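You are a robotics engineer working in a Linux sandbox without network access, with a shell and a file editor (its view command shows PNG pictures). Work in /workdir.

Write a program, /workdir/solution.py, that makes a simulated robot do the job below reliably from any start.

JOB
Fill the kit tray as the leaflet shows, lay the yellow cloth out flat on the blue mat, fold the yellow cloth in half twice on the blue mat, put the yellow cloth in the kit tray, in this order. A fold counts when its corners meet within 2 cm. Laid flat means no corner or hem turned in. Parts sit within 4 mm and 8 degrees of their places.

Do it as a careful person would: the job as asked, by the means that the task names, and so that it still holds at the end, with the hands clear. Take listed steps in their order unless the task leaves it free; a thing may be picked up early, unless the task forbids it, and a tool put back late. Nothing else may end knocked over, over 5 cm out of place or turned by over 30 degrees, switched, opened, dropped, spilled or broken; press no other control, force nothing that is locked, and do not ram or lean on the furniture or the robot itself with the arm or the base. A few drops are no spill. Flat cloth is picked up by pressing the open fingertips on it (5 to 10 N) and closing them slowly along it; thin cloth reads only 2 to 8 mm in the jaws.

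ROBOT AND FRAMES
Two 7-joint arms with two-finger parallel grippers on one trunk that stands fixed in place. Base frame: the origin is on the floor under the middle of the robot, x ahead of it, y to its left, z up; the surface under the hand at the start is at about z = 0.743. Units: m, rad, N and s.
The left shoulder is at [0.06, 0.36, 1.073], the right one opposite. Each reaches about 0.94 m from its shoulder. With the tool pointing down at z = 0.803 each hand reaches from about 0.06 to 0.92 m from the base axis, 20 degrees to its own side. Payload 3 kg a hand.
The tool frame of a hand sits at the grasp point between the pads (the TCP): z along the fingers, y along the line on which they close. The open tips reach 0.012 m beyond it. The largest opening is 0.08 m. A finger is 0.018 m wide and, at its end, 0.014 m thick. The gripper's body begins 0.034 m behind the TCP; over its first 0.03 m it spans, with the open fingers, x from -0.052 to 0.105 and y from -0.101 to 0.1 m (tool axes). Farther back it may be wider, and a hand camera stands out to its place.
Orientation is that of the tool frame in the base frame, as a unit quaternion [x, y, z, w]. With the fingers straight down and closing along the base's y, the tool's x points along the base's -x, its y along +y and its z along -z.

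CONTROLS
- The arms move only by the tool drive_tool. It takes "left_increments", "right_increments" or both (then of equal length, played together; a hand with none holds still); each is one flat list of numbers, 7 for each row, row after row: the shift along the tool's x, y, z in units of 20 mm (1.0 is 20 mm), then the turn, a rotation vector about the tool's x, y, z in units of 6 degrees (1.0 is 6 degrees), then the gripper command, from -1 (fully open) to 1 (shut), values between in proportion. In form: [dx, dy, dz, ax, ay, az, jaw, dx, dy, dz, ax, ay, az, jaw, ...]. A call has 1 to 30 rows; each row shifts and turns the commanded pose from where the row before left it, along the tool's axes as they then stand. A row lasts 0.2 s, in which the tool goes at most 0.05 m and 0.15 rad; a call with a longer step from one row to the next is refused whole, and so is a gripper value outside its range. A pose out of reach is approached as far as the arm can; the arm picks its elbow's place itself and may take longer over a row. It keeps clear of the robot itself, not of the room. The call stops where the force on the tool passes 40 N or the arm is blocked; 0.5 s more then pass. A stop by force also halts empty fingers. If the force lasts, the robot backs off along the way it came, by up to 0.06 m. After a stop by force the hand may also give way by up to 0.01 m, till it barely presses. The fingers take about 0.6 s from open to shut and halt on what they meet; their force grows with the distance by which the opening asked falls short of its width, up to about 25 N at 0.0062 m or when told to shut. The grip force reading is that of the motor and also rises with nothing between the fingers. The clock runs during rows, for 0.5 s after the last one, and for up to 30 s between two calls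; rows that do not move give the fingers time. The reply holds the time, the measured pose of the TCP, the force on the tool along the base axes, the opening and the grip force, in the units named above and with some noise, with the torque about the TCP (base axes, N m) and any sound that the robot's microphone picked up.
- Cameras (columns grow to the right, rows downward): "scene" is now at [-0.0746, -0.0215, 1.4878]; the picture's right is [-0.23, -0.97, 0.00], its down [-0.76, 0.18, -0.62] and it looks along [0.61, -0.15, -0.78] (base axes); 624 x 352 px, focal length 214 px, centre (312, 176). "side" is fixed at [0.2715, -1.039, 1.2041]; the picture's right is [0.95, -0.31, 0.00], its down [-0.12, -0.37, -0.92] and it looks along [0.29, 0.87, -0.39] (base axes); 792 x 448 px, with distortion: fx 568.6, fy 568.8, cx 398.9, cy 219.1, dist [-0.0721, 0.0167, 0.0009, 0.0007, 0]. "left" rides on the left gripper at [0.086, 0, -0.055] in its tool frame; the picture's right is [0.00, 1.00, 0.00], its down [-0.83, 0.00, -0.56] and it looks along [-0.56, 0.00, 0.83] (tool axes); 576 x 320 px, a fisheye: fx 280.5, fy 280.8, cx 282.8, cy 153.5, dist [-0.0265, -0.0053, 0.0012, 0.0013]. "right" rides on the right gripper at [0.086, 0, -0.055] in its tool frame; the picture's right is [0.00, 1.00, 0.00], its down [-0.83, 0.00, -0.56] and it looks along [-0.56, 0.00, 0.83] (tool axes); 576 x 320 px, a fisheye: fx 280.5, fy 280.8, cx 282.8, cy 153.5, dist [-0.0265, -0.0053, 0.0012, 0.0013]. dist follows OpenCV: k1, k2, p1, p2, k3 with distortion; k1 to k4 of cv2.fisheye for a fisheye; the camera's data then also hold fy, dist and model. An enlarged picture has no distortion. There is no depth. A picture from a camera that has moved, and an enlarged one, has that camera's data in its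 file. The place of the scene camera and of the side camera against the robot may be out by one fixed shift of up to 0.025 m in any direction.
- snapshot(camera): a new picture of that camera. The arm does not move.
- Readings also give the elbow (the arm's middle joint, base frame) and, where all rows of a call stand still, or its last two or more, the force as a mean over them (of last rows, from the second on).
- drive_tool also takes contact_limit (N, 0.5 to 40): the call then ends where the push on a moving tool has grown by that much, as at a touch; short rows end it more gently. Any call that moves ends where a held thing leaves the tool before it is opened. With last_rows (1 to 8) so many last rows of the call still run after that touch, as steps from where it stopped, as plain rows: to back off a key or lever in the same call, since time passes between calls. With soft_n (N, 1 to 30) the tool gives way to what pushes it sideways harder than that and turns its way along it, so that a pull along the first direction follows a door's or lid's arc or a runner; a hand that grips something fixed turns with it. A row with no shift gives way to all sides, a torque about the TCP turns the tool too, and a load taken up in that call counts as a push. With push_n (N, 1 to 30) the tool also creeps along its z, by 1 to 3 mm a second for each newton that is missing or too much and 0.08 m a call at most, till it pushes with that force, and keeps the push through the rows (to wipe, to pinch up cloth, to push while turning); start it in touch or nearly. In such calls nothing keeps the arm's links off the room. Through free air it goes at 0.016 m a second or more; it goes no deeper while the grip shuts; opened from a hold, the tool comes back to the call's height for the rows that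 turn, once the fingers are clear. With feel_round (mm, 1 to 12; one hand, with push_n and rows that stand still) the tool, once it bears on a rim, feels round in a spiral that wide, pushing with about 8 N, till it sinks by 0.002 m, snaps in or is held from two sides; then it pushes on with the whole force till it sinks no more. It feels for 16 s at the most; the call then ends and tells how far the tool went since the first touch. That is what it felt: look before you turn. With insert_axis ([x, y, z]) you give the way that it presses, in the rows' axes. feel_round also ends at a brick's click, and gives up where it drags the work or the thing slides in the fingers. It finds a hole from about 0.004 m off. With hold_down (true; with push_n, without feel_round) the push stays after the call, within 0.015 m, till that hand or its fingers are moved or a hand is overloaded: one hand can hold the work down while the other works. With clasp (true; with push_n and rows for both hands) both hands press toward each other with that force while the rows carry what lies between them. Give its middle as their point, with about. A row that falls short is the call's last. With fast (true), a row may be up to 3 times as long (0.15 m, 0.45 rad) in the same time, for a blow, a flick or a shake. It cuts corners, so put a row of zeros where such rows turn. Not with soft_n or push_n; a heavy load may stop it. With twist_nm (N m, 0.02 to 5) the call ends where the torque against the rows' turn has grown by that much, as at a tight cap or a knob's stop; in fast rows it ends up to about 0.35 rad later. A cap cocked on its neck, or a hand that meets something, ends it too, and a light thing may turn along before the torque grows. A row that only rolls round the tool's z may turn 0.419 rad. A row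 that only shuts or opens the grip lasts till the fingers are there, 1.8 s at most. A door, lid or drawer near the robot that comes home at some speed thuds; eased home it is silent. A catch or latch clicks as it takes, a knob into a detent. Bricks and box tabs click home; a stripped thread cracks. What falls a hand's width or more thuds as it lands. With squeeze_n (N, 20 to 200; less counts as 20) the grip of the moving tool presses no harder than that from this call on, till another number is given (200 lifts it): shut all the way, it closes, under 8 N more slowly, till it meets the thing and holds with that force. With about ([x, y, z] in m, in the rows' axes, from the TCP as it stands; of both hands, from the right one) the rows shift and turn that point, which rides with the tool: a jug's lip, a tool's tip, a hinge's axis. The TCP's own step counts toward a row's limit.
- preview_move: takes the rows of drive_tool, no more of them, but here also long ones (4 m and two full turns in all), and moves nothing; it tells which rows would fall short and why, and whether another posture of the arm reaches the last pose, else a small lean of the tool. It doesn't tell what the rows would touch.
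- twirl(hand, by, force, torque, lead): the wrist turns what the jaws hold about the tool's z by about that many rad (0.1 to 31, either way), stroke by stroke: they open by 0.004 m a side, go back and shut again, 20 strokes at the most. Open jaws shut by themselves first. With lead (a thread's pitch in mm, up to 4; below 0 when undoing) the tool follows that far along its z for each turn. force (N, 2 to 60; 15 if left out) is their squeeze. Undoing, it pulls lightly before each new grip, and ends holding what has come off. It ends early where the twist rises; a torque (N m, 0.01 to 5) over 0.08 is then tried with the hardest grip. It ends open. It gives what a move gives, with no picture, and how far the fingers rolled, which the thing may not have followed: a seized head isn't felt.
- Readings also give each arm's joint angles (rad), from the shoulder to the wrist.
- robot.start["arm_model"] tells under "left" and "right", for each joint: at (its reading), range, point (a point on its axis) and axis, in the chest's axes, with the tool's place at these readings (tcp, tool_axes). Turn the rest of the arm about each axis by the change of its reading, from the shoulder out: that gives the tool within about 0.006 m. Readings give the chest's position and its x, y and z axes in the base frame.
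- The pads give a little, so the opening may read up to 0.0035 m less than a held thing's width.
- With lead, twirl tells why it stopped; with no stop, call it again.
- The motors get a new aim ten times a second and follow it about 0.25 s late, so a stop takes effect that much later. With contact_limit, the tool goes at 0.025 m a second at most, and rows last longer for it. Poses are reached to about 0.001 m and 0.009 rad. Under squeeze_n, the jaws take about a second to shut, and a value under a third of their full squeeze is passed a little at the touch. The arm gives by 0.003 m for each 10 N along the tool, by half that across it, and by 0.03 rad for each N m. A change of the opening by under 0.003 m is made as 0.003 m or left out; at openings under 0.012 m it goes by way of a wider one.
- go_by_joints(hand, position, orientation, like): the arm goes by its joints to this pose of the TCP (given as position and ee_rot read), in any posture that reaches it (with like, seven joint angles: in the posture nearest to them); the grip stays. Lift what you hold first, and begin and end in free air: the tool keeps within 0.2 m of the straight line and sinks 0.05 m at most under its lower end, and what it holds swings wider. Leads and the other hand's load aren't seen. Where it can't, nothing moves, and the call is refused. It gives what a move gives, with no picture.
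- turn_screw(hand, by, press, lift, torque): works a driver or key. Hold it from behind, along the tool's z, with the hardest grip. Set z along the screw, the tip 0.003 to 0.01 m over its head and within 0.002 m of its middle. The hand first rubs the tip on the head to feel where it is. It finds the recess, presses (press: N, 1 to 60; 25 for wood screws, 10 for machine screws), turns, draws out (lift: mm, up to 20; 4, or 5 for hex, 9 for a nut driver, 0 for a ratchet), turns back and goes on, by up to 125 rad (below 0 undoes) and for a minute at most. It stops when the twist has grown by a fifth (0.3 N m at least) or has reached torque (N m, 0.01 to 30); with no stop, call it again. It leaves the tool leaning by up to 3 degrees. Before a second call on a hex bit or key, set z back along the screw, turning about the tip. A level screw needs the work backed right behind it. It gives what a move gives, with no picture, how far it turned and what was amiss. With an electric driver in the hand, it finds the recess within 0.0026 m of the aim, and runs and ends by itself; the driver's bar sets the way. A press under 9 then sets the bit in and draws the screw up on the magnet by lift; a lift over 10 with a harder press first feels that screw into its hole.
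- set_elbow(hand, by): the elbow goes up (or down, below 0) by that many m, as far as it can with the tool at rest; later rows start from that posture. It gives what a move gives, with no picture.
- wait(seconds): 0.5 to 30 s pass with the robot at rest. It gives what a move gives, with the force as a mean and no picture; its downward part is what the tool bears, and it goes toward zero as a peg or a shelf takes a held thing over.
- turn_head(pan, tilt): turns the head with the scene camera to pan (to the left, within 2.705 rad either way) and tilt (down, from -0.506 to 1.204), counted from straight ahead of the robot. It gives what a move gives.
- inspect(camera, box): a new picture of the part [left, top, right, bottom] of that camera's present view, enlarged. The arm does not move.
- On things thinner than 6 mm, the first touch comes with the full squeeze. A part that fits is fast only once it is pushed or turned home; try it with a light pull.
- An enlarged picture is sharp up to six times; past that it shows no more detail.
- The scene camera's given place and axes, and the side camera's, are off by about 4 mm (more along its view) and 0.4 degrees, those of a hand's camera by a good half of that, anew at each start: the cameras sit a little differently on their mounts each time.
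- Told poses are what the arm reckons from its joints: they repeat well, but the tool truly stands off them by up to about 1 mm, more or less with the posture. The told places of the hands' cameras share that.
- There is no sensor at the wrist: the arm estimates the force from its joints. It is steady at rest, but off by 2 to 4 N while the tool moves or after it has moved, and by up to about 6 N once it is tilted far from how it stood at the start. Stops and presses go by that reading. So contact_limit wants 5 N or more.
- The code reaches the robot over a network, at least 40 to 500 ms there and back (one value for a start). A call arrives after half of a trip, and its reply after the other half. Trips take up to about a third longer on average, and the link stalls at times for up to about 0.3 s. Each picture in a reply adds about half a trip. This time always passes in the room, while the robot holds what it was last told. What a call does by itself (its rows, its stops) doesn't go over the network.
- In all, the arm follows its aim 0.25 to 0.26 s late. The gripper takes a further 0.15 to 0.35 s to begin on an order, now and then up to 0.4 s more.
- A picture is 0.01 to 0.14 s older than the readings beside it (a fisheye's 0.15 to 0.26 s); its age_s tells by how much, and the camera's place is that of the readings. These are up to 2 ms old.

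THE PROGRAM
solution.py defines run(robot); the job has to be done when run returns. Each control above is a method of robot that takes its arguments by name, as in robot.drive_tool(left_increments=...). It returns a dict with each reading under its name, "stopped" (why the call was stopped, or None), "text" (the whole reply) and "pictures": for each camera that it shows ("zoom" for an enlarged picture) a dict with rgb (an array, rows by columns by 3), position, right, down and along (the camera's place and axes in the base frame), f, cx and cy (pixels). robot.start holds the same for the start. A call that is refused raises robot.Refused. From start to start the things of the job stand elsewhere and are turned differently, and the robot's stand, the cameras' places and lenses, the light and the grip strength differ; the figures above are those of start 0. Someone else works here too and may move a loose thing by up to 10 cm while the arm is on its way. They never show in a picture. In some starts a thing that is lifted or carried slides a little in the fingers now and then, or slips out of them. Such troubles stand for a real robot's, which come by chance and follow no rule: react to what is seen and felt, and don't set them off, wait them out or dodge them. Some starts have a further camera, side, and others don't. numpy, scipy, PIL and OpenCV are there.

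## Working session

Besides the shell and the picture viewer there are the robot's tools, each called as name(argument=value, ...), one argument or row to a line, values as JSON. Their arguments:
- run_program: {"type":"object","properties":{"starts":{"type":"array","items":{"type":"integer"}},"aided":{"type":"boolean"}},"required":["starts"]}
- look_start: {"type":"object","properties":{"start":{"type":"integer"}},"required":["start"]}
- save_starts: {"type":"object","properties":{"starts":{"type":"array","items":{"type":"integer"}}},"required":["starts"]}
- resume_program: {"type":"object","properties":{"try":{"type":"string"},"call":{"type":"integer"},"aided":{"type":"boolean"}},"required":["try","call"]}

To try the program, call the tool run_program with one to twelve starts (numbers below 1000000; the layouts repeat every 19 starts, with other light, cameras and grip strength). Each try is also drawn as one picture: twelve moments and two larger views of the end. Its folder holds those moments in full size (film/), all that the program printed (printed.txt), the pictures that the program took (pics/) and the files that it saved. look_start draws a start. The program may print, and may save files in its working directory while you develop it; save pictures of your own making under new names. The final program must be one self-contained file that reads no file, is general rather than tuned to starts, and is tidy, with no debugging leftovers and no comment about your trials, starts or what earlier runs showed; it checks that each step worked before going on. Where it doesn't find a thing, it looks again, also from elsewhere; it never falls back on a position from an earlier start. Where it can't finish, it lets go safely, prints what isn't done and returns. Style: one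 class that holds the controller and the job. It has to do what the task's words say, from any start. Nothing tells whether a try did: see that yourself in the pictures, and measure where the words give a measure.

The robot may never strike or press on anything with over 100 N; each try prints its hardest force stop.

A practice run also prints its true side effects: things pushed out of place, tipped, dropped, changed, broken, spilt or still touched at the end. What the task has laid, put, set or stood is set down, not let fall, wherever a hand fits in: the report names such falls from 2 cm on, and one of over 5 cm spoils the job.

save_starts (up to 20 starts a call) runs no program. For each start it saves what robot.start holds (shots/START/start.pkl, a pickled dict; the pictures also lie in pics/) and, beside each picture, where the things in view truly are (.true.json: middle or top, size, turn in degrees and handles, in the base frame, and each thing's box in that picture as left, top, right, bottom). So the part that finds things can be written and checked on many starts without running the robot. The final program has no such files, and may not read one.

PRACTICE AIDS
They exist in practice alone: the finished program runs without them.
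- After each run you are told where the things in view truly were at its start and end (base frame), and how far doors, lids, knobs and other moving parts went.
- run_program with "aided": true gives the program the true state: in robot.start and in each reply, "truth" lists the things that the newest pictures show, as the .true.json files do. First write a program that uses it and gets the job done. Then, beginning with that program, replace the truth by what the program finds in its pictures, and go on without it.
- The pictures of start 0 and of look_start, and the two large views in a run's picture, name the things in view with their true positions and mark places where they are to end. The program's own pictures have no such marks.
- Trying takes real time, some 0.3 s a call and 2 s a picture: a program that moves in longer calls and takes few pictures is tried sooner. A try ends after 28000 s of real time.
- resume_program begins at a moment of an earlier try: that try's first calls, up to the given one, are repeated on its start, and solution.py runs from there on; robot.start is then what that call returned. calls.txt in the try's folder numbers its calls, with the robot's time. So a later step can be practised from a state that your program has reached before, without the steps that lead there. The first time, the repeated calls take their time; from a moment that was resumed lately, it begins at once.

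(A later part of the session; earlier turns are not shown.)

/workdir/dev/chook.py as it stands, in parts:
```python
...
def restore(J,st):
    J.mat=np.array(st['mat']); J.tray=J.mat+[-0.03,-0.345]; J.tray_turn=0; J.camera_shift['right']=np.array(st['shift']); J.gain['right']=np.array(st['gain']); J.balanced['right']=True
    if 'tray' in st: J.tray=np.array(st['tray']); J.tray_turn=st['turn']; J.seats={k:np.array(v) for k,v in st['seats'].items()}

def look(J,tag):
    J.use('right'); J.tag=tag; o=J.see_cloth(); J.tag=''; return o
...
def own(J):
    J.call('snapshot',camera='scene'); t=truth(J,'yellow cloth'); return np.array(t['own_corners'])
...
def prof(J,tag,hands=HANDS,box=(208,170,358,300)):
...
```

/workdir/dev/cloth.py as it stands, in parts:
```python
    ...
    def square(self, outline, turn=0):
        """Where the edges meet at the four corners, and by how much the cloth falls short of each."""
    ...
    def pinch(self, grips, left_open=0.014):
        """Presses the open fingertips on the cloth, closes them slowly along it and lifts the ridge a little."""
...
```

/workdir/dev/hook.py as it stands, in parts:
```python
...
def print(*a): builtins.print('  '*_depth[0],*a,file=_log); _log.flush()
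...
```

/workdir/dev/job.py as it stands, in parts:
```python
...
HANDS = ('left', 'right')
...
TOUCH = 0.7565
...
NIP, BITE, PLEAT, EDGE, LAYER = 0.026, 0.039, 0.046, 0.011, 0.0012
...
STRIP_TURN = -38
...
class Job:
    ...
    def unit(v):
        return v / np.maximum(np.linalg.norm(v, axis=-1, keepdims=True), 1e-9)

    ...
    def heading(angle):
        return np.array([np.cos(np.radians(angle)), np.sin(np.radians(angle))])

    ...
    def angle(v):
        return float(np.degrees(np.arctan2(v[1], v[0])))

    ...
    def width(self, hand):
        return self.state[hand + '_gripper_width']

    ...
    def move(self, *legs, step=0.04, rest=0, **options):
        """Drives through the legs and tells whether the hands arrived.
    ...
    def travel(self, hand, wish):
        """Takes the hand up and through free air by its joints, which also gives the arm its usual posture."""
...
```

```bash
cd /workdir/dev; cat top.py; cat fx.py; cat y.py; cat chook.py; cat mkr.sh mk.sh ev.sh res.sh; cat d5.py d2.py
```

```text
    # ------------------------------------------------------------------ the whole job

    def check_kit(self):
        """Makes sure that the parts still sit in their places."""
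        self.use('right')
        self.find_tray()
        self.seated = [colour for colour in PARTS if self.is_seated(colour)]
        if len(self.seated) < len(PARTS):
            raise LookupError('not all parts sit in their places any more')

    def retire(self):
        """Sets down what the hands still hold and takes them clear."""
        for hand in HANDS:
            at = self.aim[hand][0]
            if self.holds_cloth(hand):
                self.move({hand: dict(at=[at[0], at[1], min(at[2], 0.775)])}, step=0.005, contact_limit=6)
                self.let_go(hand, 0.08)
        self.part()
        for hand in HANDS:
            self.use(hand)

    def work(self):
        steps = {'fill the tray': self.fill_tray, 'lay out, fold and stow the cloth': self.pack_cloth,
                 'check the tray': self.check_kit}
        try:
            self.use('right')
            self.find_mat()
            for name in list(steps):
                steps[name]()
                del steps[name]
        except (LookupError, self.robot.Refused) as trouble:
            print(f'Not done: {"; ".join(steps)} ({trouble}).')
        try:
            self.retire()
        except self.robot.Refused as trouble:
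            print(f'Not done: take the hands clear ({trouble}).')


def run(robot):
    Job(robot).work()
def _dbg(J,tag):
    k=own(J); hs=[h for h in HANDS if J.opening[h]==0 and J.aim[h][0][2]<1.0]; m=np.mean([J.position(h)[:2] for h in hs or HANDS],0)
    print('DBG',tag,[J.width(h) for h in hs],' | '.join('%d %d z%d'%(*(1000*(q[:2]-m)),1000*(q[2]-.744)) for q in k))
Job.debug=_dbg
_bi=Job.bite
def bite(J,grips,*a):
    r=_bi(J,grips,*a); print('pinch ->',r,[J.width(h) for h in grips]); return r
Job.bite=bite
_isf=Job.is_folded
def is_folded(J,o,n):
    r=_isf(J,o,n); g=gaps(J); g=g[:2] if n==1 else g[-1:]; print(f'RES f{n}','T' if r else 'F',g,'c',J.ncall)
    k=np.array(truth(J,'yellow cloth')['own_corners']); m=k[:,:2].mean(0); print('CORNERS',n,' | '.join('%d %d z%d'%(*(1000*(q[:2]-m)),1000*(q[2]-.744)) for q in k))
    if max(g)<60 and CLOSEUPS:
        P=J.square(o,STRIP_TURN if n<3 else -90)[0]
        for p in P[[0,1] if n==1 else [0]]: cpic(J,p,f'f{n}')
    return max(g)<=30
Job.is_folded=is_folded
_lf=Job.lay_flat
def lay_flat(J):
    o=_lf(J); t=truth(J,'yellow cloth'); print('RES flat',t['lies_open'],min(spread(t)[:4]),min(spread(t)[4:]),'t',int(J.state['time']),'c',J.ncall); return o
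Job.lay_flat=lay_flat
CLOSEUPS=True
def cpic(J,p,tag,yaw=0):
    pic=J.close_look('right',[*p,0.748],yaw,J.steepest('right',p,0.64,0.8),jaws=0.08); t=truth(J,'yellow cloth'); J.nc=getattr(J,'nc',0)+1
    pickle.dump(dict(truth=t,tag=tag,p=p,view=J.nv,pic={**pic,'rgb':np.uint8(np.clip(pic['rgb'],0,255))}),open(f'c{J.nc:02d}.pkl','wb'))
def stage(J,tag,n,o=None):
    J.put_down(); o=look(J,tag) if n<3 else J.find_cloth(J.tray+[CLOTH_PLACE,0]); J.is_folded(o,n); print('RES',tag,'top',truth(J,'yellow cloth')['top_z'],'c',J.ncall); return o
def rp(J,tag,box=(183,90,383,290)): prof(J,f"{tag} {J.width('right')}",['right'],box)
def dbg(J,tag):
    _dbg(J,tag); rp(J,tag)
CLOSEUPS=False
def fr(J,tag,f):
    k=own(J); a=k[:,:2]@J.heading(f); b=k[:,:2]@J.heading(f+90); D=np.linalg.norm(k[:,None,:2]-k[None,:,:2],axis=2).max()
    print('DBG',tag,'fwd',np.round(1000*(a-a.mean())),'side',np.round(1000*(b-b.mean())),'z',np.round(1000*(k[:,2]-.744)),'gap',round(1000*D),[J.width(h) for h in HANDS])

Job.nv=0; Job.tag=''
def spread(t):
    k=np.array(t['own_corners'])[:,:2]; D=np.linalg.norm(k[:,None]-k[None],axis=2)
    return [round(D[i,j]*1000) for i,j in((0,1),(2,3),(1,2),(0,3),(0,2),(1,3))]
_outline=Job.outline
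def outline(self,pic,centre,*a,**k):
    r=_outline(self,pic,centre,*a,**k); t=truth(self,'yellow cloth'); c=self.mat+[0,0.04] if abs(centre[1]-self.mat[1])<0.2 else centre
    self.dc=c; g=self.grid(c,0.27,0.001); im=np.ascontiguousarray(np.uint8(np.clip(self.plan(pic,g,CLOTH_TOP),0,255))[::-1,::-1,::-1])
    if t:
        for i,kk in enumerate(t['own_corners']): q=px(self,kk); cv2.circle(im,q,4,(0,0,255),1); cv2.putText(im,str(i),(q[0]+6,q[1]),0,0.9,(0,0,255),2)
    area=0 if r is None else cv2.contourArea(np.float32(r))/0.09
    self.nv+=1; cv2.putText(im,f"{self.nv} {self.tag} {area:.2f}",(5,32),0,1.1,(255,255,255),2); self.im=im; cv2.imwrite(f'v{self.nv:02d}.png',im)
    print(f'VIEW {self.nv} {self.tag} c={self.ncall} area {area:.3f}',t and (t['lies_open'],spread(t),t['top_z']),'j3',self.state['left_joint angles'][2],self.state['right_joint angles'][2])
    pickle.dump(dict(outline=r,truth=t,mat=self.mat,pic={**pic,'rgb':np.uint8(np.clip(pic['rgb'],0,255))}),open(f'o{self.nv:02d}.pkl','wb'))
    return r
Job.outline=outline
def px(J,k): return (int((J.dc[1]+0.27-k[1])*1000),int((J.dc[0]+0.27-k[0])*1000))
_pinch=Job.pinch
def pinch(self,grips,*a,**k):
    if self.nv:
        for h,(p,yaw,jaws) in grips.items(): d=self.heading(yaw+90)*jaws/2; cv2.line(self.im,px(self,p-d),px(self,p+d),(0,255,0),3)
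        cv2.imwrite(f'v{self.nv:02d}.png',self.im)
    r=_pinch(self,grips,*a,**k); print('pinch ->',r,[self.width(h) for h in grips]); return r
Job.pinch=pinch
def clear_parts(J):
    P=[truth(J,c+(' tape' if c==TAPE else ' service')) for c in PARTS]
    J.use('right'); J.find_mat(); J.tray=J.mat+[-0.03,-0.345]; J.tray_turn=0; J.seats={'yellow':J.tray+[0.11,-0.0145]}
    J.calibrate('right',[*J.seats['yellow'],RACK],lambda p,g:J.seat_score(p,'yellow',g),90); J.use('left')
    J.cloth_cells=np.zeros((0,2)); J.parts={c:np.array(t['centre'][:2]) for c,t in zip(PARTS,P) if t}
    for i,c in enumerate(list(J.parts)):
        p=J.parts[c]; yaw=J.free_yaw('left',c); del J.parts[c]; z=0.76 if c==TAPE else 0.774; q=np.array([max(J.mat[0]-0.17,0.36)+0.06*i,J.mat[1]+0.68])
        L=lambda p,z,**k:{'left':dict(at=[*p,z],**k)}
        J.move(L(p,0.86,yaw=yaw,pitch=0,jaws=0.08 if c==TAPE else 0.044),dict(L(p,z),step=0.03),{'left':dict(jaws=0)},step=0.05,rest=2)
        J.move(L(p,0.85),L(np.maximum(p,[0.36,-1]),0.85),L(q,0.85,yaw=-90),L(q,z+0.006),{'left':dict(jaws=0.08)},L(q,0.87),step=0.05)
    print('STATE',dict(mat=J.mat.tolist(),shift=J.camera_shift['right'].tolist(),gain=J.gain['right'].tolist()))
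def restore(J,st):
    J.mat=np.array(st['mat']); J.tray=J.mat+[-0.03,-0.345]; J.tray_turn=0; J.camera_shift['right']=np.array(st['shift']); J.gain['right']=np.array(st['gain']); J.balanced['right']=True
    if 'tray' in st: J.tray=np.array(st['tray']); J.tray_turn=st['turn']; J.seats={k:np.array(v) for k,v in st['seats'].items()}

def look(J,tag):
    J.use('right'); J.tag=tag; o=J.see_cloth(); J.tag=''; return o
def area(o): return cv2.contourArea(np.float32(o))/0.09

def find(J):
    o=look(J,'T1')
    if o is None or o[:,1].mean()>J.mat[1]+0.17:
        c=J.mat+[0.1,0.3] if o is None else o.mean(0); J.use('left'); o=J.see_cloth('left',c-J.mat)
    return o
def state(run):
    import ast
    return ast.literal_eval([l for l in open(f'/workdir/runs/{run}/log.txt') if 'STATE' in l][0].split('STATE')[1].strip())
Job.ns=0
def closeup(J,p,tag,yaw=0,pitch=-10):
    pic=J.close_look('right',[*p,0.745],yaw,pitch,jaws=0.08); im=np.ascontiguousarray(np.uint8(np.clip(pic['rgb'],0,255))[...,::-1]); t=truth(J,'yellow cloth')
    if t:
        for i,k in enumerate(t['own_corners']): q=tuple(int(v) for v in J.project(pic,k)); cv2.circle(im,q,5,(0,0,255),1)
    h,w=im.shape[:2]; s=min(h,w)//3; im=cv2.resize(im[h//2-s:h//2+s,w//2-s:w//2+s],(300,300)); cv2.putText(im,tag,(5,25),0,0.8,(255,255,255),2); J.ns+=1; cv2.imwrite(f's{J.ns:02d}.png',im)
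def own(J):
    J.call('snapshot',camera='scene'); t=truth(J,'yellow cloth'); return np.array(t['own_corners'])
Job.debug=lambda J,tag:None
def sidecam(J,tag,p,half=0.2,cam='scene'):
    sc=dict(J.call('snapshot',camera=cam)['pictures'][cam]); H,W=sc['rgb'].shape[:2]
    p=np.array(p,float); u=J.project(sc,p); r=half/np.linalg.norm(p-sc['position'])*sc['f']
    box=[int(np.clip(v,0,m)) for v,m in zip([u[0]-r,u[1]-r,u[0]+r,u[1]+r],[W,H,W,H])]
    im=np.ascontiguousarray(J.call('inspect',camera=cam,box=box)['pictures']['zoom']['rgb'][...,::-1]); t=truth(J,'yellow cloth')
    h,w=im.shape[:2]; s=min(h,w)//2; im=cv2.resize(im[h//2-s:h//2+s,w//2-s:w//2+s],(400,400))
    cv2.putText(im,tag,(10,24),0,0.8,(0,0,255),2); J.ns+=1; cv2.imwrite(f's{J.ns:02d}.png',im); print(tag,J.position('left'),J.position('right'),t and t['own_corners'])

for _n in ('unroll','smooth','turn_over','unfold'):
    def _w(self,o,*a,_f0=getattr(Job,_n),_n=_n):
        r=_f0(self,o,*a); self.tag=_n[:2]+(str(a[0]) if a else ''); return r
    setattr(Job,_n,_w)
def gaps(J):
    k=np.array(truth(J,'yellow cloth')['own_corners'])[:,:2]; D=np.linalg.norm(k[:,None]-k[None],axis=2)
    return sorted(int(D[i,j]*1000) for i in range(4) for j in range(i))
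def show(J,tag,k0=None):
    k=own(J); print('RES',tag,' | '.join('%d %d z%d'%(*(1000*(k[i,:2]-(0 if k0 is None else k0[i,:2]))),1000*(k[i,2]-.744)) for i in range(4))); return k
def prof(J,tag,hands=HANDS,box=(208,170,358,300)):
    ims=[]
    for h in hands:
        pic=J.call('inspect',camera=h,box=list(box))['pictures']['zoom']; im=np.ascontiguousarray(pic['rgb'][...,::-1]); t=truth(J,'yellow cloth')
        if t:
            for k in t['own_corners']: q=tuple(int(v) for v in np.clip(J.project(pic,k),-999,9999)); cv2.circle(im,q,5,(0,0,255),2)
        im=cv2.resize(im,(460,int(460*im.shape[0]/im.shape[1])),interpolation=cv2.INTER_AREA); ims.append(im[:,::-1] if h=="left" else im)
    im=np.ascontiguousarray(np.vstack([i[40:40+460//len(ims)] if len(ims)>1 else i for i in ims])); cv2.putText(im,tag,(5,24),0,0.8,(0,0,255),2); J.ns+=1; cv2.imwrite(f's{J.ns:02d}.png',im)
cd /workdir/dev; cat job.py cloth.py top.py hook.py chook.py fx.py $1.py > /workdir/solution.py; echo "ST=$(grep -h STATE /workdir/runs/$2/log.txt | sed 's/.*STATE//')" >> /workdir/solution.py; python3 -m py_compile /workdir/solution.py
cd /workdir/dev; cat job.py cloth.py top.py hook.py chook.py fx.py $1.py > /workdir/solution.py; python3 -m py_compile /workdir/solution.py
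cd /workdir; for d in $(ls -d runs/$1_start* | sort -t t -k3 -n); do echo "${d##*start}: $(grep -E 'Not done|length|SHORT|pinch ->|left the|passed its|blocked|Error|apart|^ *RES|^end|^ *(spin|unroll|smooth|fetch|turn_over|unfold) arr' $d/log.txt | sed -E 's/.*length (0\.[0-9]{3}).*/L\1/; s/.*apart 0\.([0-9]{1,3})[0-9]* 0\.([0-9]{1,3})[0-9]* (.).*/A\1-\2\3/; s/.*pinch -> T.*/p/; s/.*pinch -> F[a-z]* (.*)/pF\1/; s/.*SHORT.*/SHORT/; s/.*left the tool.*/LOST/; s/.*passed its.*/FORCE/; s/.*blocked.*/BLOCK/; s/^ *RES//; s/^ *(spin|unroll|fetch|smooth|turn_over|unfold|fold) arr[^)]*\) ?(-?[0-9]?).*/\1\2/' | tr '\n' ' ')"; done
cd /workdir; r=$(ls runs | tail -1); echo $r; grep -E "CORNERS|RES|DBG|hems|Error|line |SHORT|left the|passed its|blocked|jam|pinch ->|folded|missing" runs/$r/log.txt | cut -c1-200
python3 - $r ${1:-310} ${2:-6} <<'PY'
import sys,glob,cv2,os,numpy as np
run,w,per=sys.argv[1],int(sys.argv[2]),int(sys.argv[3]); fs=sorted(glob.glob(f'/workdir/runs/{run}/v[0-9]*.png'))+sorted(glob.glob(f'/workdir/runs/{run}/s[0-9]*.png'))
ims=[cv2.imread(f) for f in fs]; ims=[cv2.resize(i,(w,int(w*i.shape[0]/i.shape[1])),interpolation=cv2.INTER_AREA) for i in ims]
H=max(i.shape[0] for i in ims); ims=[np.pad(i,((0,H-i.shape[0]+4),(0,2),(0,0))) for i in ims]; ims+=[np.zeros_like(ims[0])]*(-len(ims)%per)
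cv2.imwrite('/workdir/dev/m.png',np.vstack([np.hstack(ims[i:i+per]) for i in range(0,len(ims),per)]))
PY
trace('spin','unfold','turn_over','smooth','unroll','first_fold','second_fold','stow','fetch','advance','check_kit')
_pc=Job.pack_cloth
def pack_cloth(J):
    J.t0=J.state['time']; print('RES start t',int(J.t0),'c',J.ncall)
    print('STATE',dict(mat=J.mat.tolist(),shift=J.camera_shift['right'].tolist(),gain=J.gain['right'].tolist(),tray=J.tray.tolist(),turn=J.tray_turn,seats={k:v.tolist() for k,v in J.seats.items()}))
    _fl=J.flatness
    def fl(o):
        if J.state['time']>J.t0+CAP and J.share(o)<0.8 or J.state['time']>J.t0+CAP+150: raise LookupError('time')
        return _fl(o)
    J.flatness=fl; _pc(J); print('RES done t',int(J.state['time']))
Job.pack_cloth=pack_cloth
def dev(J): J.work()
CAP=1000
trace('spin','unfold','turn_over','smooth','unroll','first_fold','second_fold','stow','fetch','advance','check_kit')
def dev(J):
    clear_parts(J); J.t0=J.state['time']; print('RES start t',int(J.t0),'c',J.ncall)
    _fl=J.flatness
    def fl(o):
        if J.state['time']>J.t0+CAP and J.share(o)<0.8 or J.state['time']>J.t0+CAP+150: raise LookupError('time')
        return _fl(o)
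    J.flatness=fl
    try:
        while True: print('RES done' if J.fold_and_stow(J.lay_flat()) else 'RES redo')
    except LookupError as e: print('Not done',e)
CAP=650
```

```bash
cd /workdir/dev; sed -n 1,330p job.py
```

```text
"""Fills the kit tray, lays the cloth flat, folds it twice and puts it in the tray."""
import cv2
import numpy as np
from scipy.spatial.transform import Rotation

HANDS = ('left', 'right')
SHOULDER = {'left': np.array([0.06, 0.36]), 'right': np.array([0.06, -0.36])}
EASY_YAW = {'left': -65, 'right': 50}
CAMERA_PLACE = np.array([0.086, 0.0, -0.055])
CAMERA_AXIS = np.array([-0.56, 0.0, 0.83])
CLOSE_BOX = (173, 43, 393, 263)
CLOTH_BOX = (110, 0, 456, 250)
CLOSE = 0.19
STRAIGHT_DOWN = -34
TIPS = 0.012

TABLE, MAT, TRAY_FLOOR, RACK, RIM, POST = 0.740, 0.743, 0.744, 0.762, 0.780, 0.778
FUSES = ('yellow', 'blue', 'red', 'green')
TAPE = 'purple'
PARTS = FUSES + (TAPE,)
MAT_SIDES, TRAY_SIDES = (0.42, 0.40), (0.308, 0.228)
CARRY, CARRY_STEP = 0.797, 0.025
SIDE = 0.30
CLOTH_TOP = MAT + 0.002
TOUCH = 0.7565
SWING = ((0.14, 1), (0.55, 1), (0.96, 1), (0.65, 0.79), (0.38, 0.38), (0.14, 0.12), (0.07, 0.08), (0, 0.06), (0, 0.03), (0, 0))
TRAIL = ((0, 0.42), (0.12, 0.385), (0.24, 0.32), (0.35, 0.23), (0.44, 0.125), (0.51, 0.04), (0.56, 0.018))
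UNROLL = ((3, 0.05), (2, 0.05), (1.6, 0.3), (1.1, 0.6), (0.3, 0.55), (0.3, 0.1))
NIP, BITE, PLEAT, EDGE, LAYER = 0.026, 0.039, 0.046, 0.011, 0.0012
STROKE = ((0.005, 0), (0.02, 0.005), (0.032, 0.002))
DRAPE = ((0.18, 0.165), (0.18, 0.138), (0.11, 0.103), (0.05, 0.058), (0.015, 0.023), (0, 0.008))
OVER_RIM = ((0.19, 0.048), (0.05, 0.048), (0, 0.008))
CLOTH_PLACE, FREE = -0.04, 0.108
SCOOP = (0.04, 0.036, 0.0055)
STRIP_TURN = -38
RELAY = np.array([-0.1, 0.08])
FUSE_RADIUS, FUSE_HEIGHT, FUSE_GRIP = 0.011, 0.050, 0.034
TAPE_RADIUS, TAPE_HEIGHT, TAPE_GRIP = 0.028, 0.019, 0.020

# hue, half range of the hue, least saturation; in pictures balanced on the table top
COLOURS = {'yellow': (45, 15, 0.54), 'red': (3, 16, 0.42), 'green': (128, 36, 0.30),
           'blue': (219, 22, 0.22), 'purple': (280, 28, 0.28)}
TABLE_COLOUR = np.array([1.0, 0.883, 0.68])


class Job:
    """The controller of both arms, the picture analysis and the steps of the job."""

    def __init__(self, robot):
        self.robot = robot
        self.state = dict(robot.start)
        self.aim, self.opening = {}, {}
        for hand in HANDS:
            self.settle(hand, True)
            self.opening[hand] = self.width(hand) if self.width(hand) > 0.012 else 0.0
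        self.gain = {hand: np.ones(3) for hand in HANDS}
        self.camera_shift = {hand: np.zeros(3) for hand in HANDS}
        self.mat = self.tray = self.tray_turn = None
        self.seats, self.parts, self.last_seen, self.mistaken, self.seated = {}, {}, {}, {}, []
        self.balanced, self.calibrated = dict.fromkeys(HANDS, False), dict.fromkeys(HANDS, False)

    # ------------------------------------------------------------------ geometry

    @staticmethod
    def unit(v):
        return v / np.maximum(np.linalg.norm(v, axis=-1, keepdims=True), 1e-9)

    @staticmethod
    def heading(angle):
        return np.array([np.cos(np.radians(angle)), np.sin(np.radians(angle))])

    @staticmethod
    def angle(v):
        return float(np.degrees(np.arctan2(v[1], v[0])))

    @staticmethod
    def nearest(angle, wanted, period=180):
        """The angle, changed by whole periods, that lies nearest to the wanted one."""
        return wanted + (angle - wanted + period / 2) % period - period / 2

    @staticmethod
    def tool(yaw, pitch=0.0, roll=0.0):
        """Fingers down; the camera faces against yaw, pitch leans the wrist that way, roll lifts the finger at yaw + 90."""
        return Rotation.from_euler('ZYX', [yaw, -pitch, roll], degrees=True) * Rotation.from_quat([0, 1, 0, 0])

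    # ------------------------------------------------------------------ controller

    def call(self, name, **arguments):
        reply = getattr(self.robot, name)(**arguments)
        self.state.update(reply)
        return reply

    def position(self, hand):
        return np.array(self.state[hand + '_position'])

    def width(self, hand):
        return self.state[hand + '_gripper_width']

    def settle(self, hand, turned):
        """Takes the measured place as the commanded one, and the measured turn too if it has left the aim."""
        turn = Rotation.from_quat(self.state[hand + '_ee_rot'])
        if not turned and (turn * self.aim[hand][2].inv()).magnitude() < 0.025:
            self.aim[hand] = (self.position(hand), *self.aim[hand][1:])
            return
        yaw, pitch, roll = (turn * self.tool(0).inv()).as_euler('ZYX', degrees=True)
        self.aim[hand] = (self.position(hand), (self.nearest(yaw, EASY_YAW[hand], 360), -pitch, roll), turn)

    def move(self, *legs, step=0.04, rest=0, **options):
        """Drives through the legs and tells whether the hands arrived.

        A leg gives each hand a dict with some of at, yaw, pitch, roll and jaws, and may set its step or rows.
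        """
        hands = [hand for hand in HANDS if any(hand in leg for leg in legs)]
        now = {h: np.r_[self.aim[h][0], self.aim[h][1], self.opening[h]] for h in hands}
        path = {hand: [] for hand in hands}
        for leg in legs:
            goal, rows = {}, 1
            for hand in hands:
                wish, old = leg.get(hand, {}), now[hand]
                goal[hand] = new = np.r_[wish.get('at', old[:3]), [
                    wish.get(name, value) for name, value in zip(('yaw', 'pitch', 'roll', 'jaws'), old[3:])]]
                rows = max(rows, np.linalg.norm(new[:3] - old[:3]) / leg.get('step', step),
                           np.linalg.norm(new[3:6] - old[3:6]) / 8.0)
            rows = leg.get('rows', int(np.ceil(rows - 1e-6)))
            for hand in hands:
                path[hand] += list(np.linspace(now[hand], goal[hand], rows + 1)[1:])
            now = goal
        for hand in hands:
            path[hand] += [now[hand]] * rest
        for first in range(0, len(path[hands[0]]), 30):
            rows = {hand + '_increments': self.increments(hand, path[hand][first:first + 30]) for hand in hands}
            reply = self.call('drive_tool', **rows, **options)
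            stopped = reply['stopped'] or ''
            off = {hand: np.linalg.norm(self.position(hand) - self.aim[hand][0]) for hand in hands}
            for hand in hands:
                if stopped or off[hand] > 0.0012:
                    self.settle(hand, 'now the measured one' in stopped)
            if stopped or max(off.values()) > 0.012 and 'push_n' not in options:
                return False
        return True

    def reach(self, hand, **wish):
        """Moves one hand through free air and takes out what it is then still off."""
        self.move({hand: wish})
        for _ in range(2):
            off = np.linalg.norm(self.position(hand) - wish['at'])
            if off > 0.0007 and not self.state['stopped']:
                self.settle(hand, False)
                self.move({hand: wish})
        return np.linalg.norm(self.position(hand) - wish['at']) < 0.003

    def increments(self, hand, poses):
        rows = []
        for pose in poses:
            at, _, turn = self.aim[hand]
            new = self.tool(*pose[3:6])
            rows += [*turn.inv().apply(pose[:3] - at) / 0.02, *(turn.inv() * new).as_rotvec() / np.radians(6),
                     np.clip(1 - pose[6] / 0.04, -1, 1)]
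            self.aim[hand], self.opening[hand] = (pose[:3], tuple(pose[3:6]), new), pose[6]
        return [float(value) for value in rows]

    def raised(self, hand, z):
        """A leg's entry that takes the hand straight up to z, if it is lower."""
        at = self.aim[hand][0]
        return dict(at=[at[0], at[1], max(at[2], z)])

    def travel(self, hand, wish):
        """Takes the hand up and through free air by its joints, which also gives the arm its usual posture."""
        if self.aim[hand][0][2] < 0.89 or self.opening[hand] != wish.get('jaws', self.opening[hand]):
            self.move({hand: dict(self.raised(hand, 0.9), jaws=wish.get('jaws', self.opening[hand]))}, step=0.05)
        way = np.radians(self.angle(np.subtract(wish['at'][:2], SHOULDER[hand])))
        inward = 1 if hand == 'right' else -1
        like = [inward * way, 0, 0, 2.2, 0, 0.8, inward * (way - np.radians(wish['yaw']))]
        try:
            self.call('go_by_joints', hand=hand, position=[float(value) for value in wish['at']],
                      orientation=self.tool(wish['yaw'], wish['pitch']).as_quat().tolist(), like=np.array(like).tolist())
        except self.robot.Refused:
            self.move({hand: wish}, step=0.05, rest=2)
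        else:
            self.settle(hand, True)

    def aside(self, hand):
        """A leg's entry for the place where a hand waits, out of the other one's way."""
        if hand == 'left':
            return dict(at=[0.48, 0.44, 1.12], yaw=0, pitch=0, roll=0)
        return dict(at=[0.45, -0.45, 1.08], yaw=0, pitch=0, roll=0)

    # ------------------------------------------------------------------ pictures

    def picture(self, hand, box=None):
        if box is None:
            picture = dict(self.call('snapshot', camera=hand)['pictures'][hand])
        else:
            picture = dict(self.call('inspect', camera=hand, box=list(box))['pictures']['zoom'])
        picture['position'] = picture['position'] + self.aim[hand][2].apply(self.camera_shift[hand])
        picture['rgb'] = np.float32(picture['rgb'] * self.gain[hand])
        return picture

    def viewpoint(self, point, distance, yaw, pitch):
        """A leg's entry that has the hand's camera look at the point."""
        at = np.asarray(point) - self.tool(yaw, pitch).apply(CAMERA_PLACE + distance * CAMERA_AXIS)
        return dict(at=at, yaw=yaw, pitch=pitch, roll=0)

    def balance(self, hand, picture):
        """Sets the camera's colour gains so that the table top to the left of the mat has its usual colour."""
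        table = self.plan(picture, self.grid(self.mat + [-0.08, 0.33], 0.11, 0.005), TABLE).reshape(-1, 3)
        table = table[table.min(axis=1) > 20]
        if len(table) > 1000:
            self.gain[hand] = 150 * TABLE_COLOUR / np.median(table, axis=0)
            picture['rgb'] = np.float32(picture['rgb'] * self.gain[hand])
            self.balanced[hand] = True

    @staticmethod
    def project(picture, points):
        ray = np.asarray(points, float) - picture['position']
        x, y, z = ray @ picture['right'], ray @ picture['down'], ray @ picture['along']
        if picture.get('model') == 'fisheye':
            radius = np.hypot(x, y) + 1e-9
            angle = np.arctan2(radius, z)
            scale = angle * (1 + sum(k * angle ** (2 * i + 2) for i, k in enumerate(picture['dist']))) / radius
        else:
            scale = 1 / np.maximum(z, 1e-6)
        return np.stack([picture['cx'] + picture['f'] * x * scale,
                         picture['cy'] + picture.get('fy', picture['f']) * y * scale], -1)

    @staticmethod
    def grid(centre, half, cell):
        """The x and y of the cells of a square map."""
        steps = np.arange(-round(half / cell), round(half / cell) + 1) * cell
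        return np.stack(np.meshgrid(centre[0] + steps, centre[1] + steps, indexing='ij'), -1)

    def plan(self, picture, grid, z, layer=None):
        """The picture, or a layer made of it, as a map of the level plane at z."""
        pixels = np.float32(self.project(picture, np.dstack([grid, np.full(grid.shape[:2], z)])))
        return cv2.remap(picture['rgb'] if layer is None else layer, pixels - 0.5, None, cv2.INTER_LINEAR)

    @staticmethod
    def tint(rgb, colour):
        """From 0 to 1 for each pixel: how well it has the colour."""
        hue, saturation, value = cv2.split(cv2.cvtColor(cv2.GaussianBlur(rgb, (0, 0), 0.7), cv2.COLOR_RGB2HSV))
        if colour == 'grey':
            return np.clip((0.30 - saturation) / 0.14, 0, 1) * np.clip((value - 70) / 30, 0, 1)
        middle, spread, least = COLOURS[colour]
        off = np.abs((hue - middle + 180) % 360 - 180)
        return (np.clip(2.5 - 2 * off / spread, 0, 1) * np.clip(0.5 + (saturation - least) / 0.16, 0, 1)
                * np.clip((value - 15) / 20, 0, 1))

    @staticmethod
    def ring_mean(layer, cell, inner, outer):
        """The mean of the map over a ring round each cell."""
        n = int(outer / cell) + 1
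        radius = np.hypot(*np.mgrid[-n:n + 1, -n:n + 1])
        kernel = np.clip(outer / cell + 0.5 - radius, 0, 1)
        if inner:
            kernel *= np.clip(radius - inner / cell + 0.5, 0, 1)
        return cv2.filter2D(layer, -1, np.float32(kernel / kernel.sum()))

    @staticmethod
    def peak(score, grid):
        """The place and the height of the map's highest peak."""
        i, j = np.unravel_index(np.argmax(score), score.shape)
        near = np.s_[max(i - 4, 0):i + 5, max(j - 4, 0):j + 5]
        weight = np.clip(score[near] - (score[i, j] - 0.08), 0, None)
        return np.tensordot(weight, grid[near], 2) / weight.sum(), float(score[i, j])

    # ------------------------------------------------------------------ finding things

    def rectangle(self, picture, colour, z, sides):
        """The middle and the turn of the rectangle of this colour and size (along x, along y), or None."""
        grid = self.grid(picture['position'], 0.7, 0.002)
        mask = np.uint8(self.plan(picture, grid, z, self.tint(picture['rgb'], colour)) > 0.4)
        mask = cv2.morphologyEx(mask, cv2.MORPH_CLOSE, np.ones((3, 3), np.uint8))
        for contour in cv2.findContours(mask, cv2.RETR_EXTERNAL, cv2.CHAIN_APPROX_NONE)[0]:
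            if cv2.contourArea(contour) * 0.002 ** 2 > 0.5 * sides[0] * sides[1]:
                middle, size, turn = cv2.minAreaRect(np.float32(grid[contour[:, 0, 1], contour[:, 0, 0]]))
                if np.abs(np.sort(size) - np.sort(sides)).max() < 0.03:
                    return np.array(middle), self.nearest(turn, 0, 90)
        return None

    def fuse_score(self, picture, colour, grid, floor):
        """How well a fuse of this colour, standing on the floor at each cell, fits the picture."""
        cell = grid[1, 0, 0] - grid[0, 0, 0]
        tint = self.tint(picture['rgb'], colour)
        levels = [self.plan(picture, grid, floor + height, tint) for height in (0.020, 0.028, 0.036)]
        body = np.min([self.ring_mean(level, cell, 0.005, 0.009) for level in levels], axis=0)
        around = self.ring_mean(levels[1], cell, 0.02, 0.026)
        grey = self.plan(picture, grid, floor + FUSE_HEIGHT, self.tint(picture['rgb'], 'grey'))
        top = self.plan(picture, grid, floor + FUSE_HEIGHT, tint)
        tip = self.ring_mean(grey * (1 - top), cell, 0, 0.004) - 0.5 * self.ring_mean(grey, cell, 0.006, 0.009)
        return body * (0.45 * (1 - around) + 0.8 * np.clip(tip, 0, 1))

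    def lying_fuse(self, picture, colour, grid, floor, free=True):
        """The middle, the score and the tip's direction of the best fit of a fuse that lies on its side."""
        cell = grid[1, 0, 0] - grid[0, 0, 0]
        vivid = self.tint(picture['rgb'], colour) * np.clip(np.ptp(picture['rgb'], axis=2) / 90, 0, 1.2)
        vivid, grey = (self.plan(picture, grid, floor + FUSE_RADIUS, layer)
                       for layer in (vivid, self.tint(picture['rgb'], 'grey')))
        offsets = self.grid((0, 0), 0.036, cell)
        scores = []
        for direction in range(0, 360, 10):
            along, across = offsets @ self.heading(direction), np.abs(offsets @ self.heading(direction + 90))

            def mean(layer, start, end, inner, outer):
                kernel = np.float32((along > start) & (along < end) & (across >= inner) & (across < outer))
                return cv2.filter2D(layer, -1, kernel / kernel.sum())

            body = np.minimum(mean(vivid, -0.02, -0.008, 0, 0.01), mean(vivid, -0.002, 0.014, 0, 0.008))
            outside = (mean(vivid, -0.02, 0.01, 0.012, 0.018) + mean(vivid, -0.03, -0.021, 0, 0.011)
                       + mean(vivid, 0.015, 0.026, 0.008, 0.014)) / 3
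            ends = (mean(grey, -0.025, -0.02, 0, 0.01) + mean(grey, 0.02, 0.025, 0, 0.004)) / 2
            scores.append((0.6 * (body - outside) + 0.8 * ends * np.minimum(2 * body, 1)) * free)
        direction = int(np.argmax([score.max() for score in scores]))
        return *self.peak(scores[direction], grid), 10 * direction

    def tape_score(self, picture, grid, floor):
        cell = grid[1, 0, 0] - grid[0, 0, 0]
        top = self.plan(picture, grid, floor + TAPE_HEIGHT, self.tint(picture['rgb'], TAPE))
        return (self.ring_mean(top, cell, 0.021, TAPE_RADIUS) - self.ring_mean(top, cell, 0.013, 0.020)
                - 0.3 * self.ring_mean(top, cell, TAPE_RADIUS, 0.034))

    def part_score(self, picture, colour, grid, floor):
        if colour == TAPE:
            return self.tape_score(picture, grid, floor)
        return self.fuse_score(picture, colour, grid, floor)

    def seat_score(self, picture, colour, grid):
        """How well the ring of this colour, or for the tape the post, fits the picture at each cell."""
        cell = grid[1, 0, 0] - grid[0, 0, 0]
        bright = picture['rgb'].max(axis=2) / 130
        if colour == TAPE:
```

```bash
cd /workdir/dev; sed -n 264,294p cloth.py; cat hook.py
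```

```text
        return self.holds_cloth(*HANDS) and self.lay(end, self.apart() - 0.012 * taut, length, way=way)

    # ------------------------------------------------------------------ laying the cloth flat

    def fetch(self, outline):
        """Brings the cloth from the tray, or from beside it, to the middle of the mat."""
        spots = np.vstack([outline[::5] + share * (outline.mean(axis=0) - outline[::5]) for share in (0.25, 0.6, 0.9)])
        in_tray = np.abs(spots - self.tray - [CLOTH_PLACE, 0]).max(axis=1) < 0.055
        spots = spots[in_tray | self.clear('right', spots)]
        if not len(spots):
            raise LookupError('the cloth lies where no hand can pinch it')
        self.use('right')
        if self.pinch({'right': (spots[np.argmax(spots[:, 1])], 0, PLEAT)}):
            self.move({'right': self.raised('right', 1.12)}, step=0.03)
            self.move({'right': dict(at=[*self.mat + [-0.07, -0.05], 1.12])}, step=0.03)

    def far_tip(self, outline):
        """The index of the tip that lies farthest from the left hand, and each point's distance from that hand."""
        held = self.position('left')[:2]
        reach = np.linalg.norm(outline - held, axis=1)
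        return self.tip(outline, reach * (outline[:, 1] < held[1])), reach

    def take_corner(self, outline):
        """Hangs the cloth by one tip after the other till its length shows that the left hand has a corner."""
        askew = sum(np.abs(self.bend(outline, span)[1] - np.sqrt(0.5)) for span in (4, 12, 40))
        i = int(np.argmax(np.linalg.norm(outline - outline.mean(axis=0), axis=1) - askew + 9 * self.clear('left', outline)))
        for needed, inset in ((0.31, 0.027), (0.305, 0.027), (0.3, 0.027), (0.29, 0.048), (0.29, 0.027), (0.27, 0.027)):
            if not self.holds_cloth('left'):
                self.use('left')
                if not self.pinch_edge('left', outline, i, inset):
                    return None


import builtins, functools, traceback, pickle, time as _time
_log=open('log.txt','w'); _depth=[0]
def print(*a): builtins.print('  '*_depth[0],*a,file=_log); _log.flush()
def _f(v):
    if isinstance(v,np.ndarray): return str(np.round(v,4).tolist()) if v.size<14 else f'arr{v.shape}'
    if isinstance(v,(float,np.floating)): return '%.4g'%v
    if isinstance(v,dict): return 'pic' if 'rgb' in v else '{'+','.join(f'{k}:{_f(x)}' for k,x in v.items())+'}'
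    if isinstance(v,(list,tuple)): return '('+','.join(_f(x) for x in v)+')' if len(v)<12 else f'list{len(v)}'
    return 'fn' if callable(v) else str(v)
def trace(*names):
    for n in names:
        raw=Job.__dict__[n]; static=isinstance(raw,staticmethod); f=raw.__func__ if static else raw
        def w(self,*a,_f0=f,_n=n,_s=static,**k):
            print(f'{_n}',*map(_f,a),f"t={self.state['time']:.0f} c={self.ncall}"); _depth[0]+=1
            try: r=_f0(*a,**k) if _s else _f0(self,*a,**k)
            finally: _depth[0]-=1
            if r is not None: print(f' {_n} ->',_f(r))
            return r
        setattr(Job,n,w)
Job.ncall=0
_call=Job.call
def call(self,name,**k):
    r=_call(self,name,**k); self.ncall+=name!='preview_move'
    if name not in('snapshot','inspect') and (r.get('stopped') or 'push_n' in k or 'contact_limit' in k):
        hs=[h for h in HANDS if h+'_increments' in k]
        print('~',self.ncall,{a:b for a,b in k.items() if 'incr' not in a},(r['stopped'] or '')[:75],*[f"{h[0]}{r[h+'_position']} F{r[h+'_contact_force']} w{r[h+'_gripper_width']}" for h in hs])
        if 'feel_round' in k: print(r['text'][:400])
    return r
Job.call=call
_move=Job.move
def move(self,*l,**k):
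    r=_move(self,*l,**k)
    if not r and not self.state['stopped']: print('SHORT',_f(l[-1]),self.state['left_position'],self.state['right_position'])
    return r
Job.move=move
_peak=Job.peak
def peak(s,g):
    r=_peak(s,g); print('peak',_f(r)); return r
Job.peak=staticmethod(peak)
def truth(J,name,key=None):
    tr=J.state.get('truth') or []
    for t in (tr['things'] if isinstance(tr,dict) else tr):
        if t['name'].startswith(name) and (key is None or key in t): return t
def run(robot):
    J=Job(robot); t0=_time.time()
    try: dev(J)
    except Exception: _depth[0]=0; print(traceback.format_exc()); builtins.print('EXC',traceback.format_exc()[-200:])
    print('end t',J.state['time'],'calls',J.ncall,'real',round(_time.time()-t0))
```

```bash
cd /workdir/dev; cp cloth.py cloth_old9.py; cat >> y.py <<'E'
def dl(J,tag,pic=True):
    k=own(J); D=np.linalg.norm(k[:,None,:2]-k[None,:,:2],axis=2)
    print('DBG',tag,'d01 d23 d12 d03',[round(1000*D[i,j]) for i,j in((0,1),(2,3),(1,2),(0,3))],'z',np.round(1000*(k[:,2]-.744)),[J.width(h) for h in HANDS])
    if pic: prof(J,tag,['right'],(163,60,403,300))
def frame(J,o):
    near_right, far_right, far_left, near_left = J.square(o, STRIP_TURN)[0]
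    forward = J.unit(far_right + far_left - near_right - near_left); direction = J.angle(forward) + 90; along = J.heading(direction)
    return (near_left + far_left) / 2 - EDGE * along, direction, along, forward
E
cp y.py d4.py; cat >> d4.py <<'E'
def dev(J):
    restore(J,ST); o=look(J,'F1'); spot,direction,along,forward=frame(J,o)
    P=lambda back,rise,**m: dict(at=[*spot-back*along,TOUCH+rise],**m)
    J.travel('right',P(0.24,0.17,yaw=direction,pitch=15,jaws=0.08))
    J.pinch({'left':(spot,direction-180,0.05)},0.018)
    J.move({'right':P(0.17,0.05,yaw=direction,pitch=15,roll=0)}); dl(J,'p')
    for back,rise in ((0,0.04),(-0.03,0.04),(-0.06,0.04),(-0.09,0.04),(-0.09,0.07),(-0.12,0.07),(-0.12,0.04),(-0.15,0.02)):
        J.move({'left':P(back,rise),'right':P(back+0.17,0.05)},step=0.01,rest=1); dl(J,f'{back} {rise}')
E
sh mkr.sh d4 104_start51
```

```text
(no output)
```

resume_program(
  try="111_start51",
  call=137,
  aided=true,
)

```text
start 51: the program ran to its end; ended at 374 s after 35 calls; force stops 0; side effects: sk cloth is still touched; picture: runs/129_start51/film.png
truly, at the start (base frame, m): green service fuse middle [0.515, 0.286, 0.765], turned -145.0 degrees; red service fuse middle [0.492, 0.34, 0.765], turned 35.0 degrees; blue service fuse middle [0.385, 0.276, 0.765], turned 121.0 degrees; yellow service fuse middle [0.453, 0.168, 0.765], turned 53.0 degrees; purple tape roll middle [0.441, 0.429, 0.749], turned -129.0 degrees; yellow cloth middle [0.649, 0.293, 0.757], its own corners [[0.666, 0.39, 0.741], [0.646, 0.3, 0.741], [0.603, 0.157, 0.741], [0.578, 0.321, 0.742]], 26% lying open; blue mat top [0.56, -0.07, 0.743], turned -90.0 degrees; kit tray top [0.49, -0.415, 0.744], turned -90.0 degrees
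truly, at the end (base frame, m): green service fuse middle [0.558, 0.608, 0.765], turned 135.0 degrees; red service fuse middle [0.502, 0.61, 0.765], turned -20.0 degrees; blue service fuse middle [0.439, 0.609, 0.765], turned 46.0 degrees; yellow service fuse middle [0.381, 0.609, 0.765], turned -16.0 degrees; purple tape roll middle [0.627, 0.608, 0.749], turned 131.0 degrees; yellow cloth middle [0.637, 0.027, 0.75], its own corners [[0.654, -0.094, 0.744], [0.532, -0.001, 0.755], [0.527, 0.0, 0.744], [0.653, -0.092, 0.744]], 37% lying open; blue mat top [0.56, -0.07, 0.743], turned -90.0 degrees; kit tray top [0.49, -0.415, 0.744], turned -90.0 degrees; kit tray middle [0.53, -0.415, 0.76], turned -90.0 degrees; service kit leaflet middle [0.933, -0.275, 0.873], turned -84.0 degrees
```

```bash
cd /workdir/dev; sh res.sh 380 5
```

```text
129_start51
 pinch -> True [0.0022]
 DBG p d01 d23 d12 d03 [283, 283, 4, 4] z [ 1. 11.  0.  0.] [0.0022, 0.08]
 DBG 0 0.04 d01 d23 d12 d03 [273, 273, 4, 3] z [ 1. 11.  0.  0.] [0.0022, 0.08]
 DBG -0.03 0.04 d01 d23 d12 d03 [229, 230, 4, 3] z [ 1. 11.  0.  0.] [0.0022, 0.08]
 DBG -0.06 0.04 d01 d23 d12 d03 [198, 199, 4, 3] z [ 1. 11.  0.  0.] [0.0022, 0.08]
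 DBG -0.09 0.04 d01 d23 d12 d03 [189, 190, 4, 3] z [ 1. 11.  0.  0.] [0.0022, 0.08]
 DBG -0.09 0.07 d01 d23 d12 d03 [176, 177, 4, 3] z [ 0. 10.  0.  0.] [0.0022, 0.08]
 DBG -0.12 0.07 d01 d23 d12 d03 [153, 154, 4, 4] z [ 0. 11.  0.  0.] [0.0022, 0.08]
 DBG -0.12 0.04 d01 d23 d12 d03 [166, 168, 5, 4] z [ 0. 11.  0.  0.] [0.0022, 0.08]
 DBG -0.15 0.02 d01 d23 d12 d03 [153, 156, 5, 2] z [ 1. 11.  0.  0.] [0.0022, 0.08]
```

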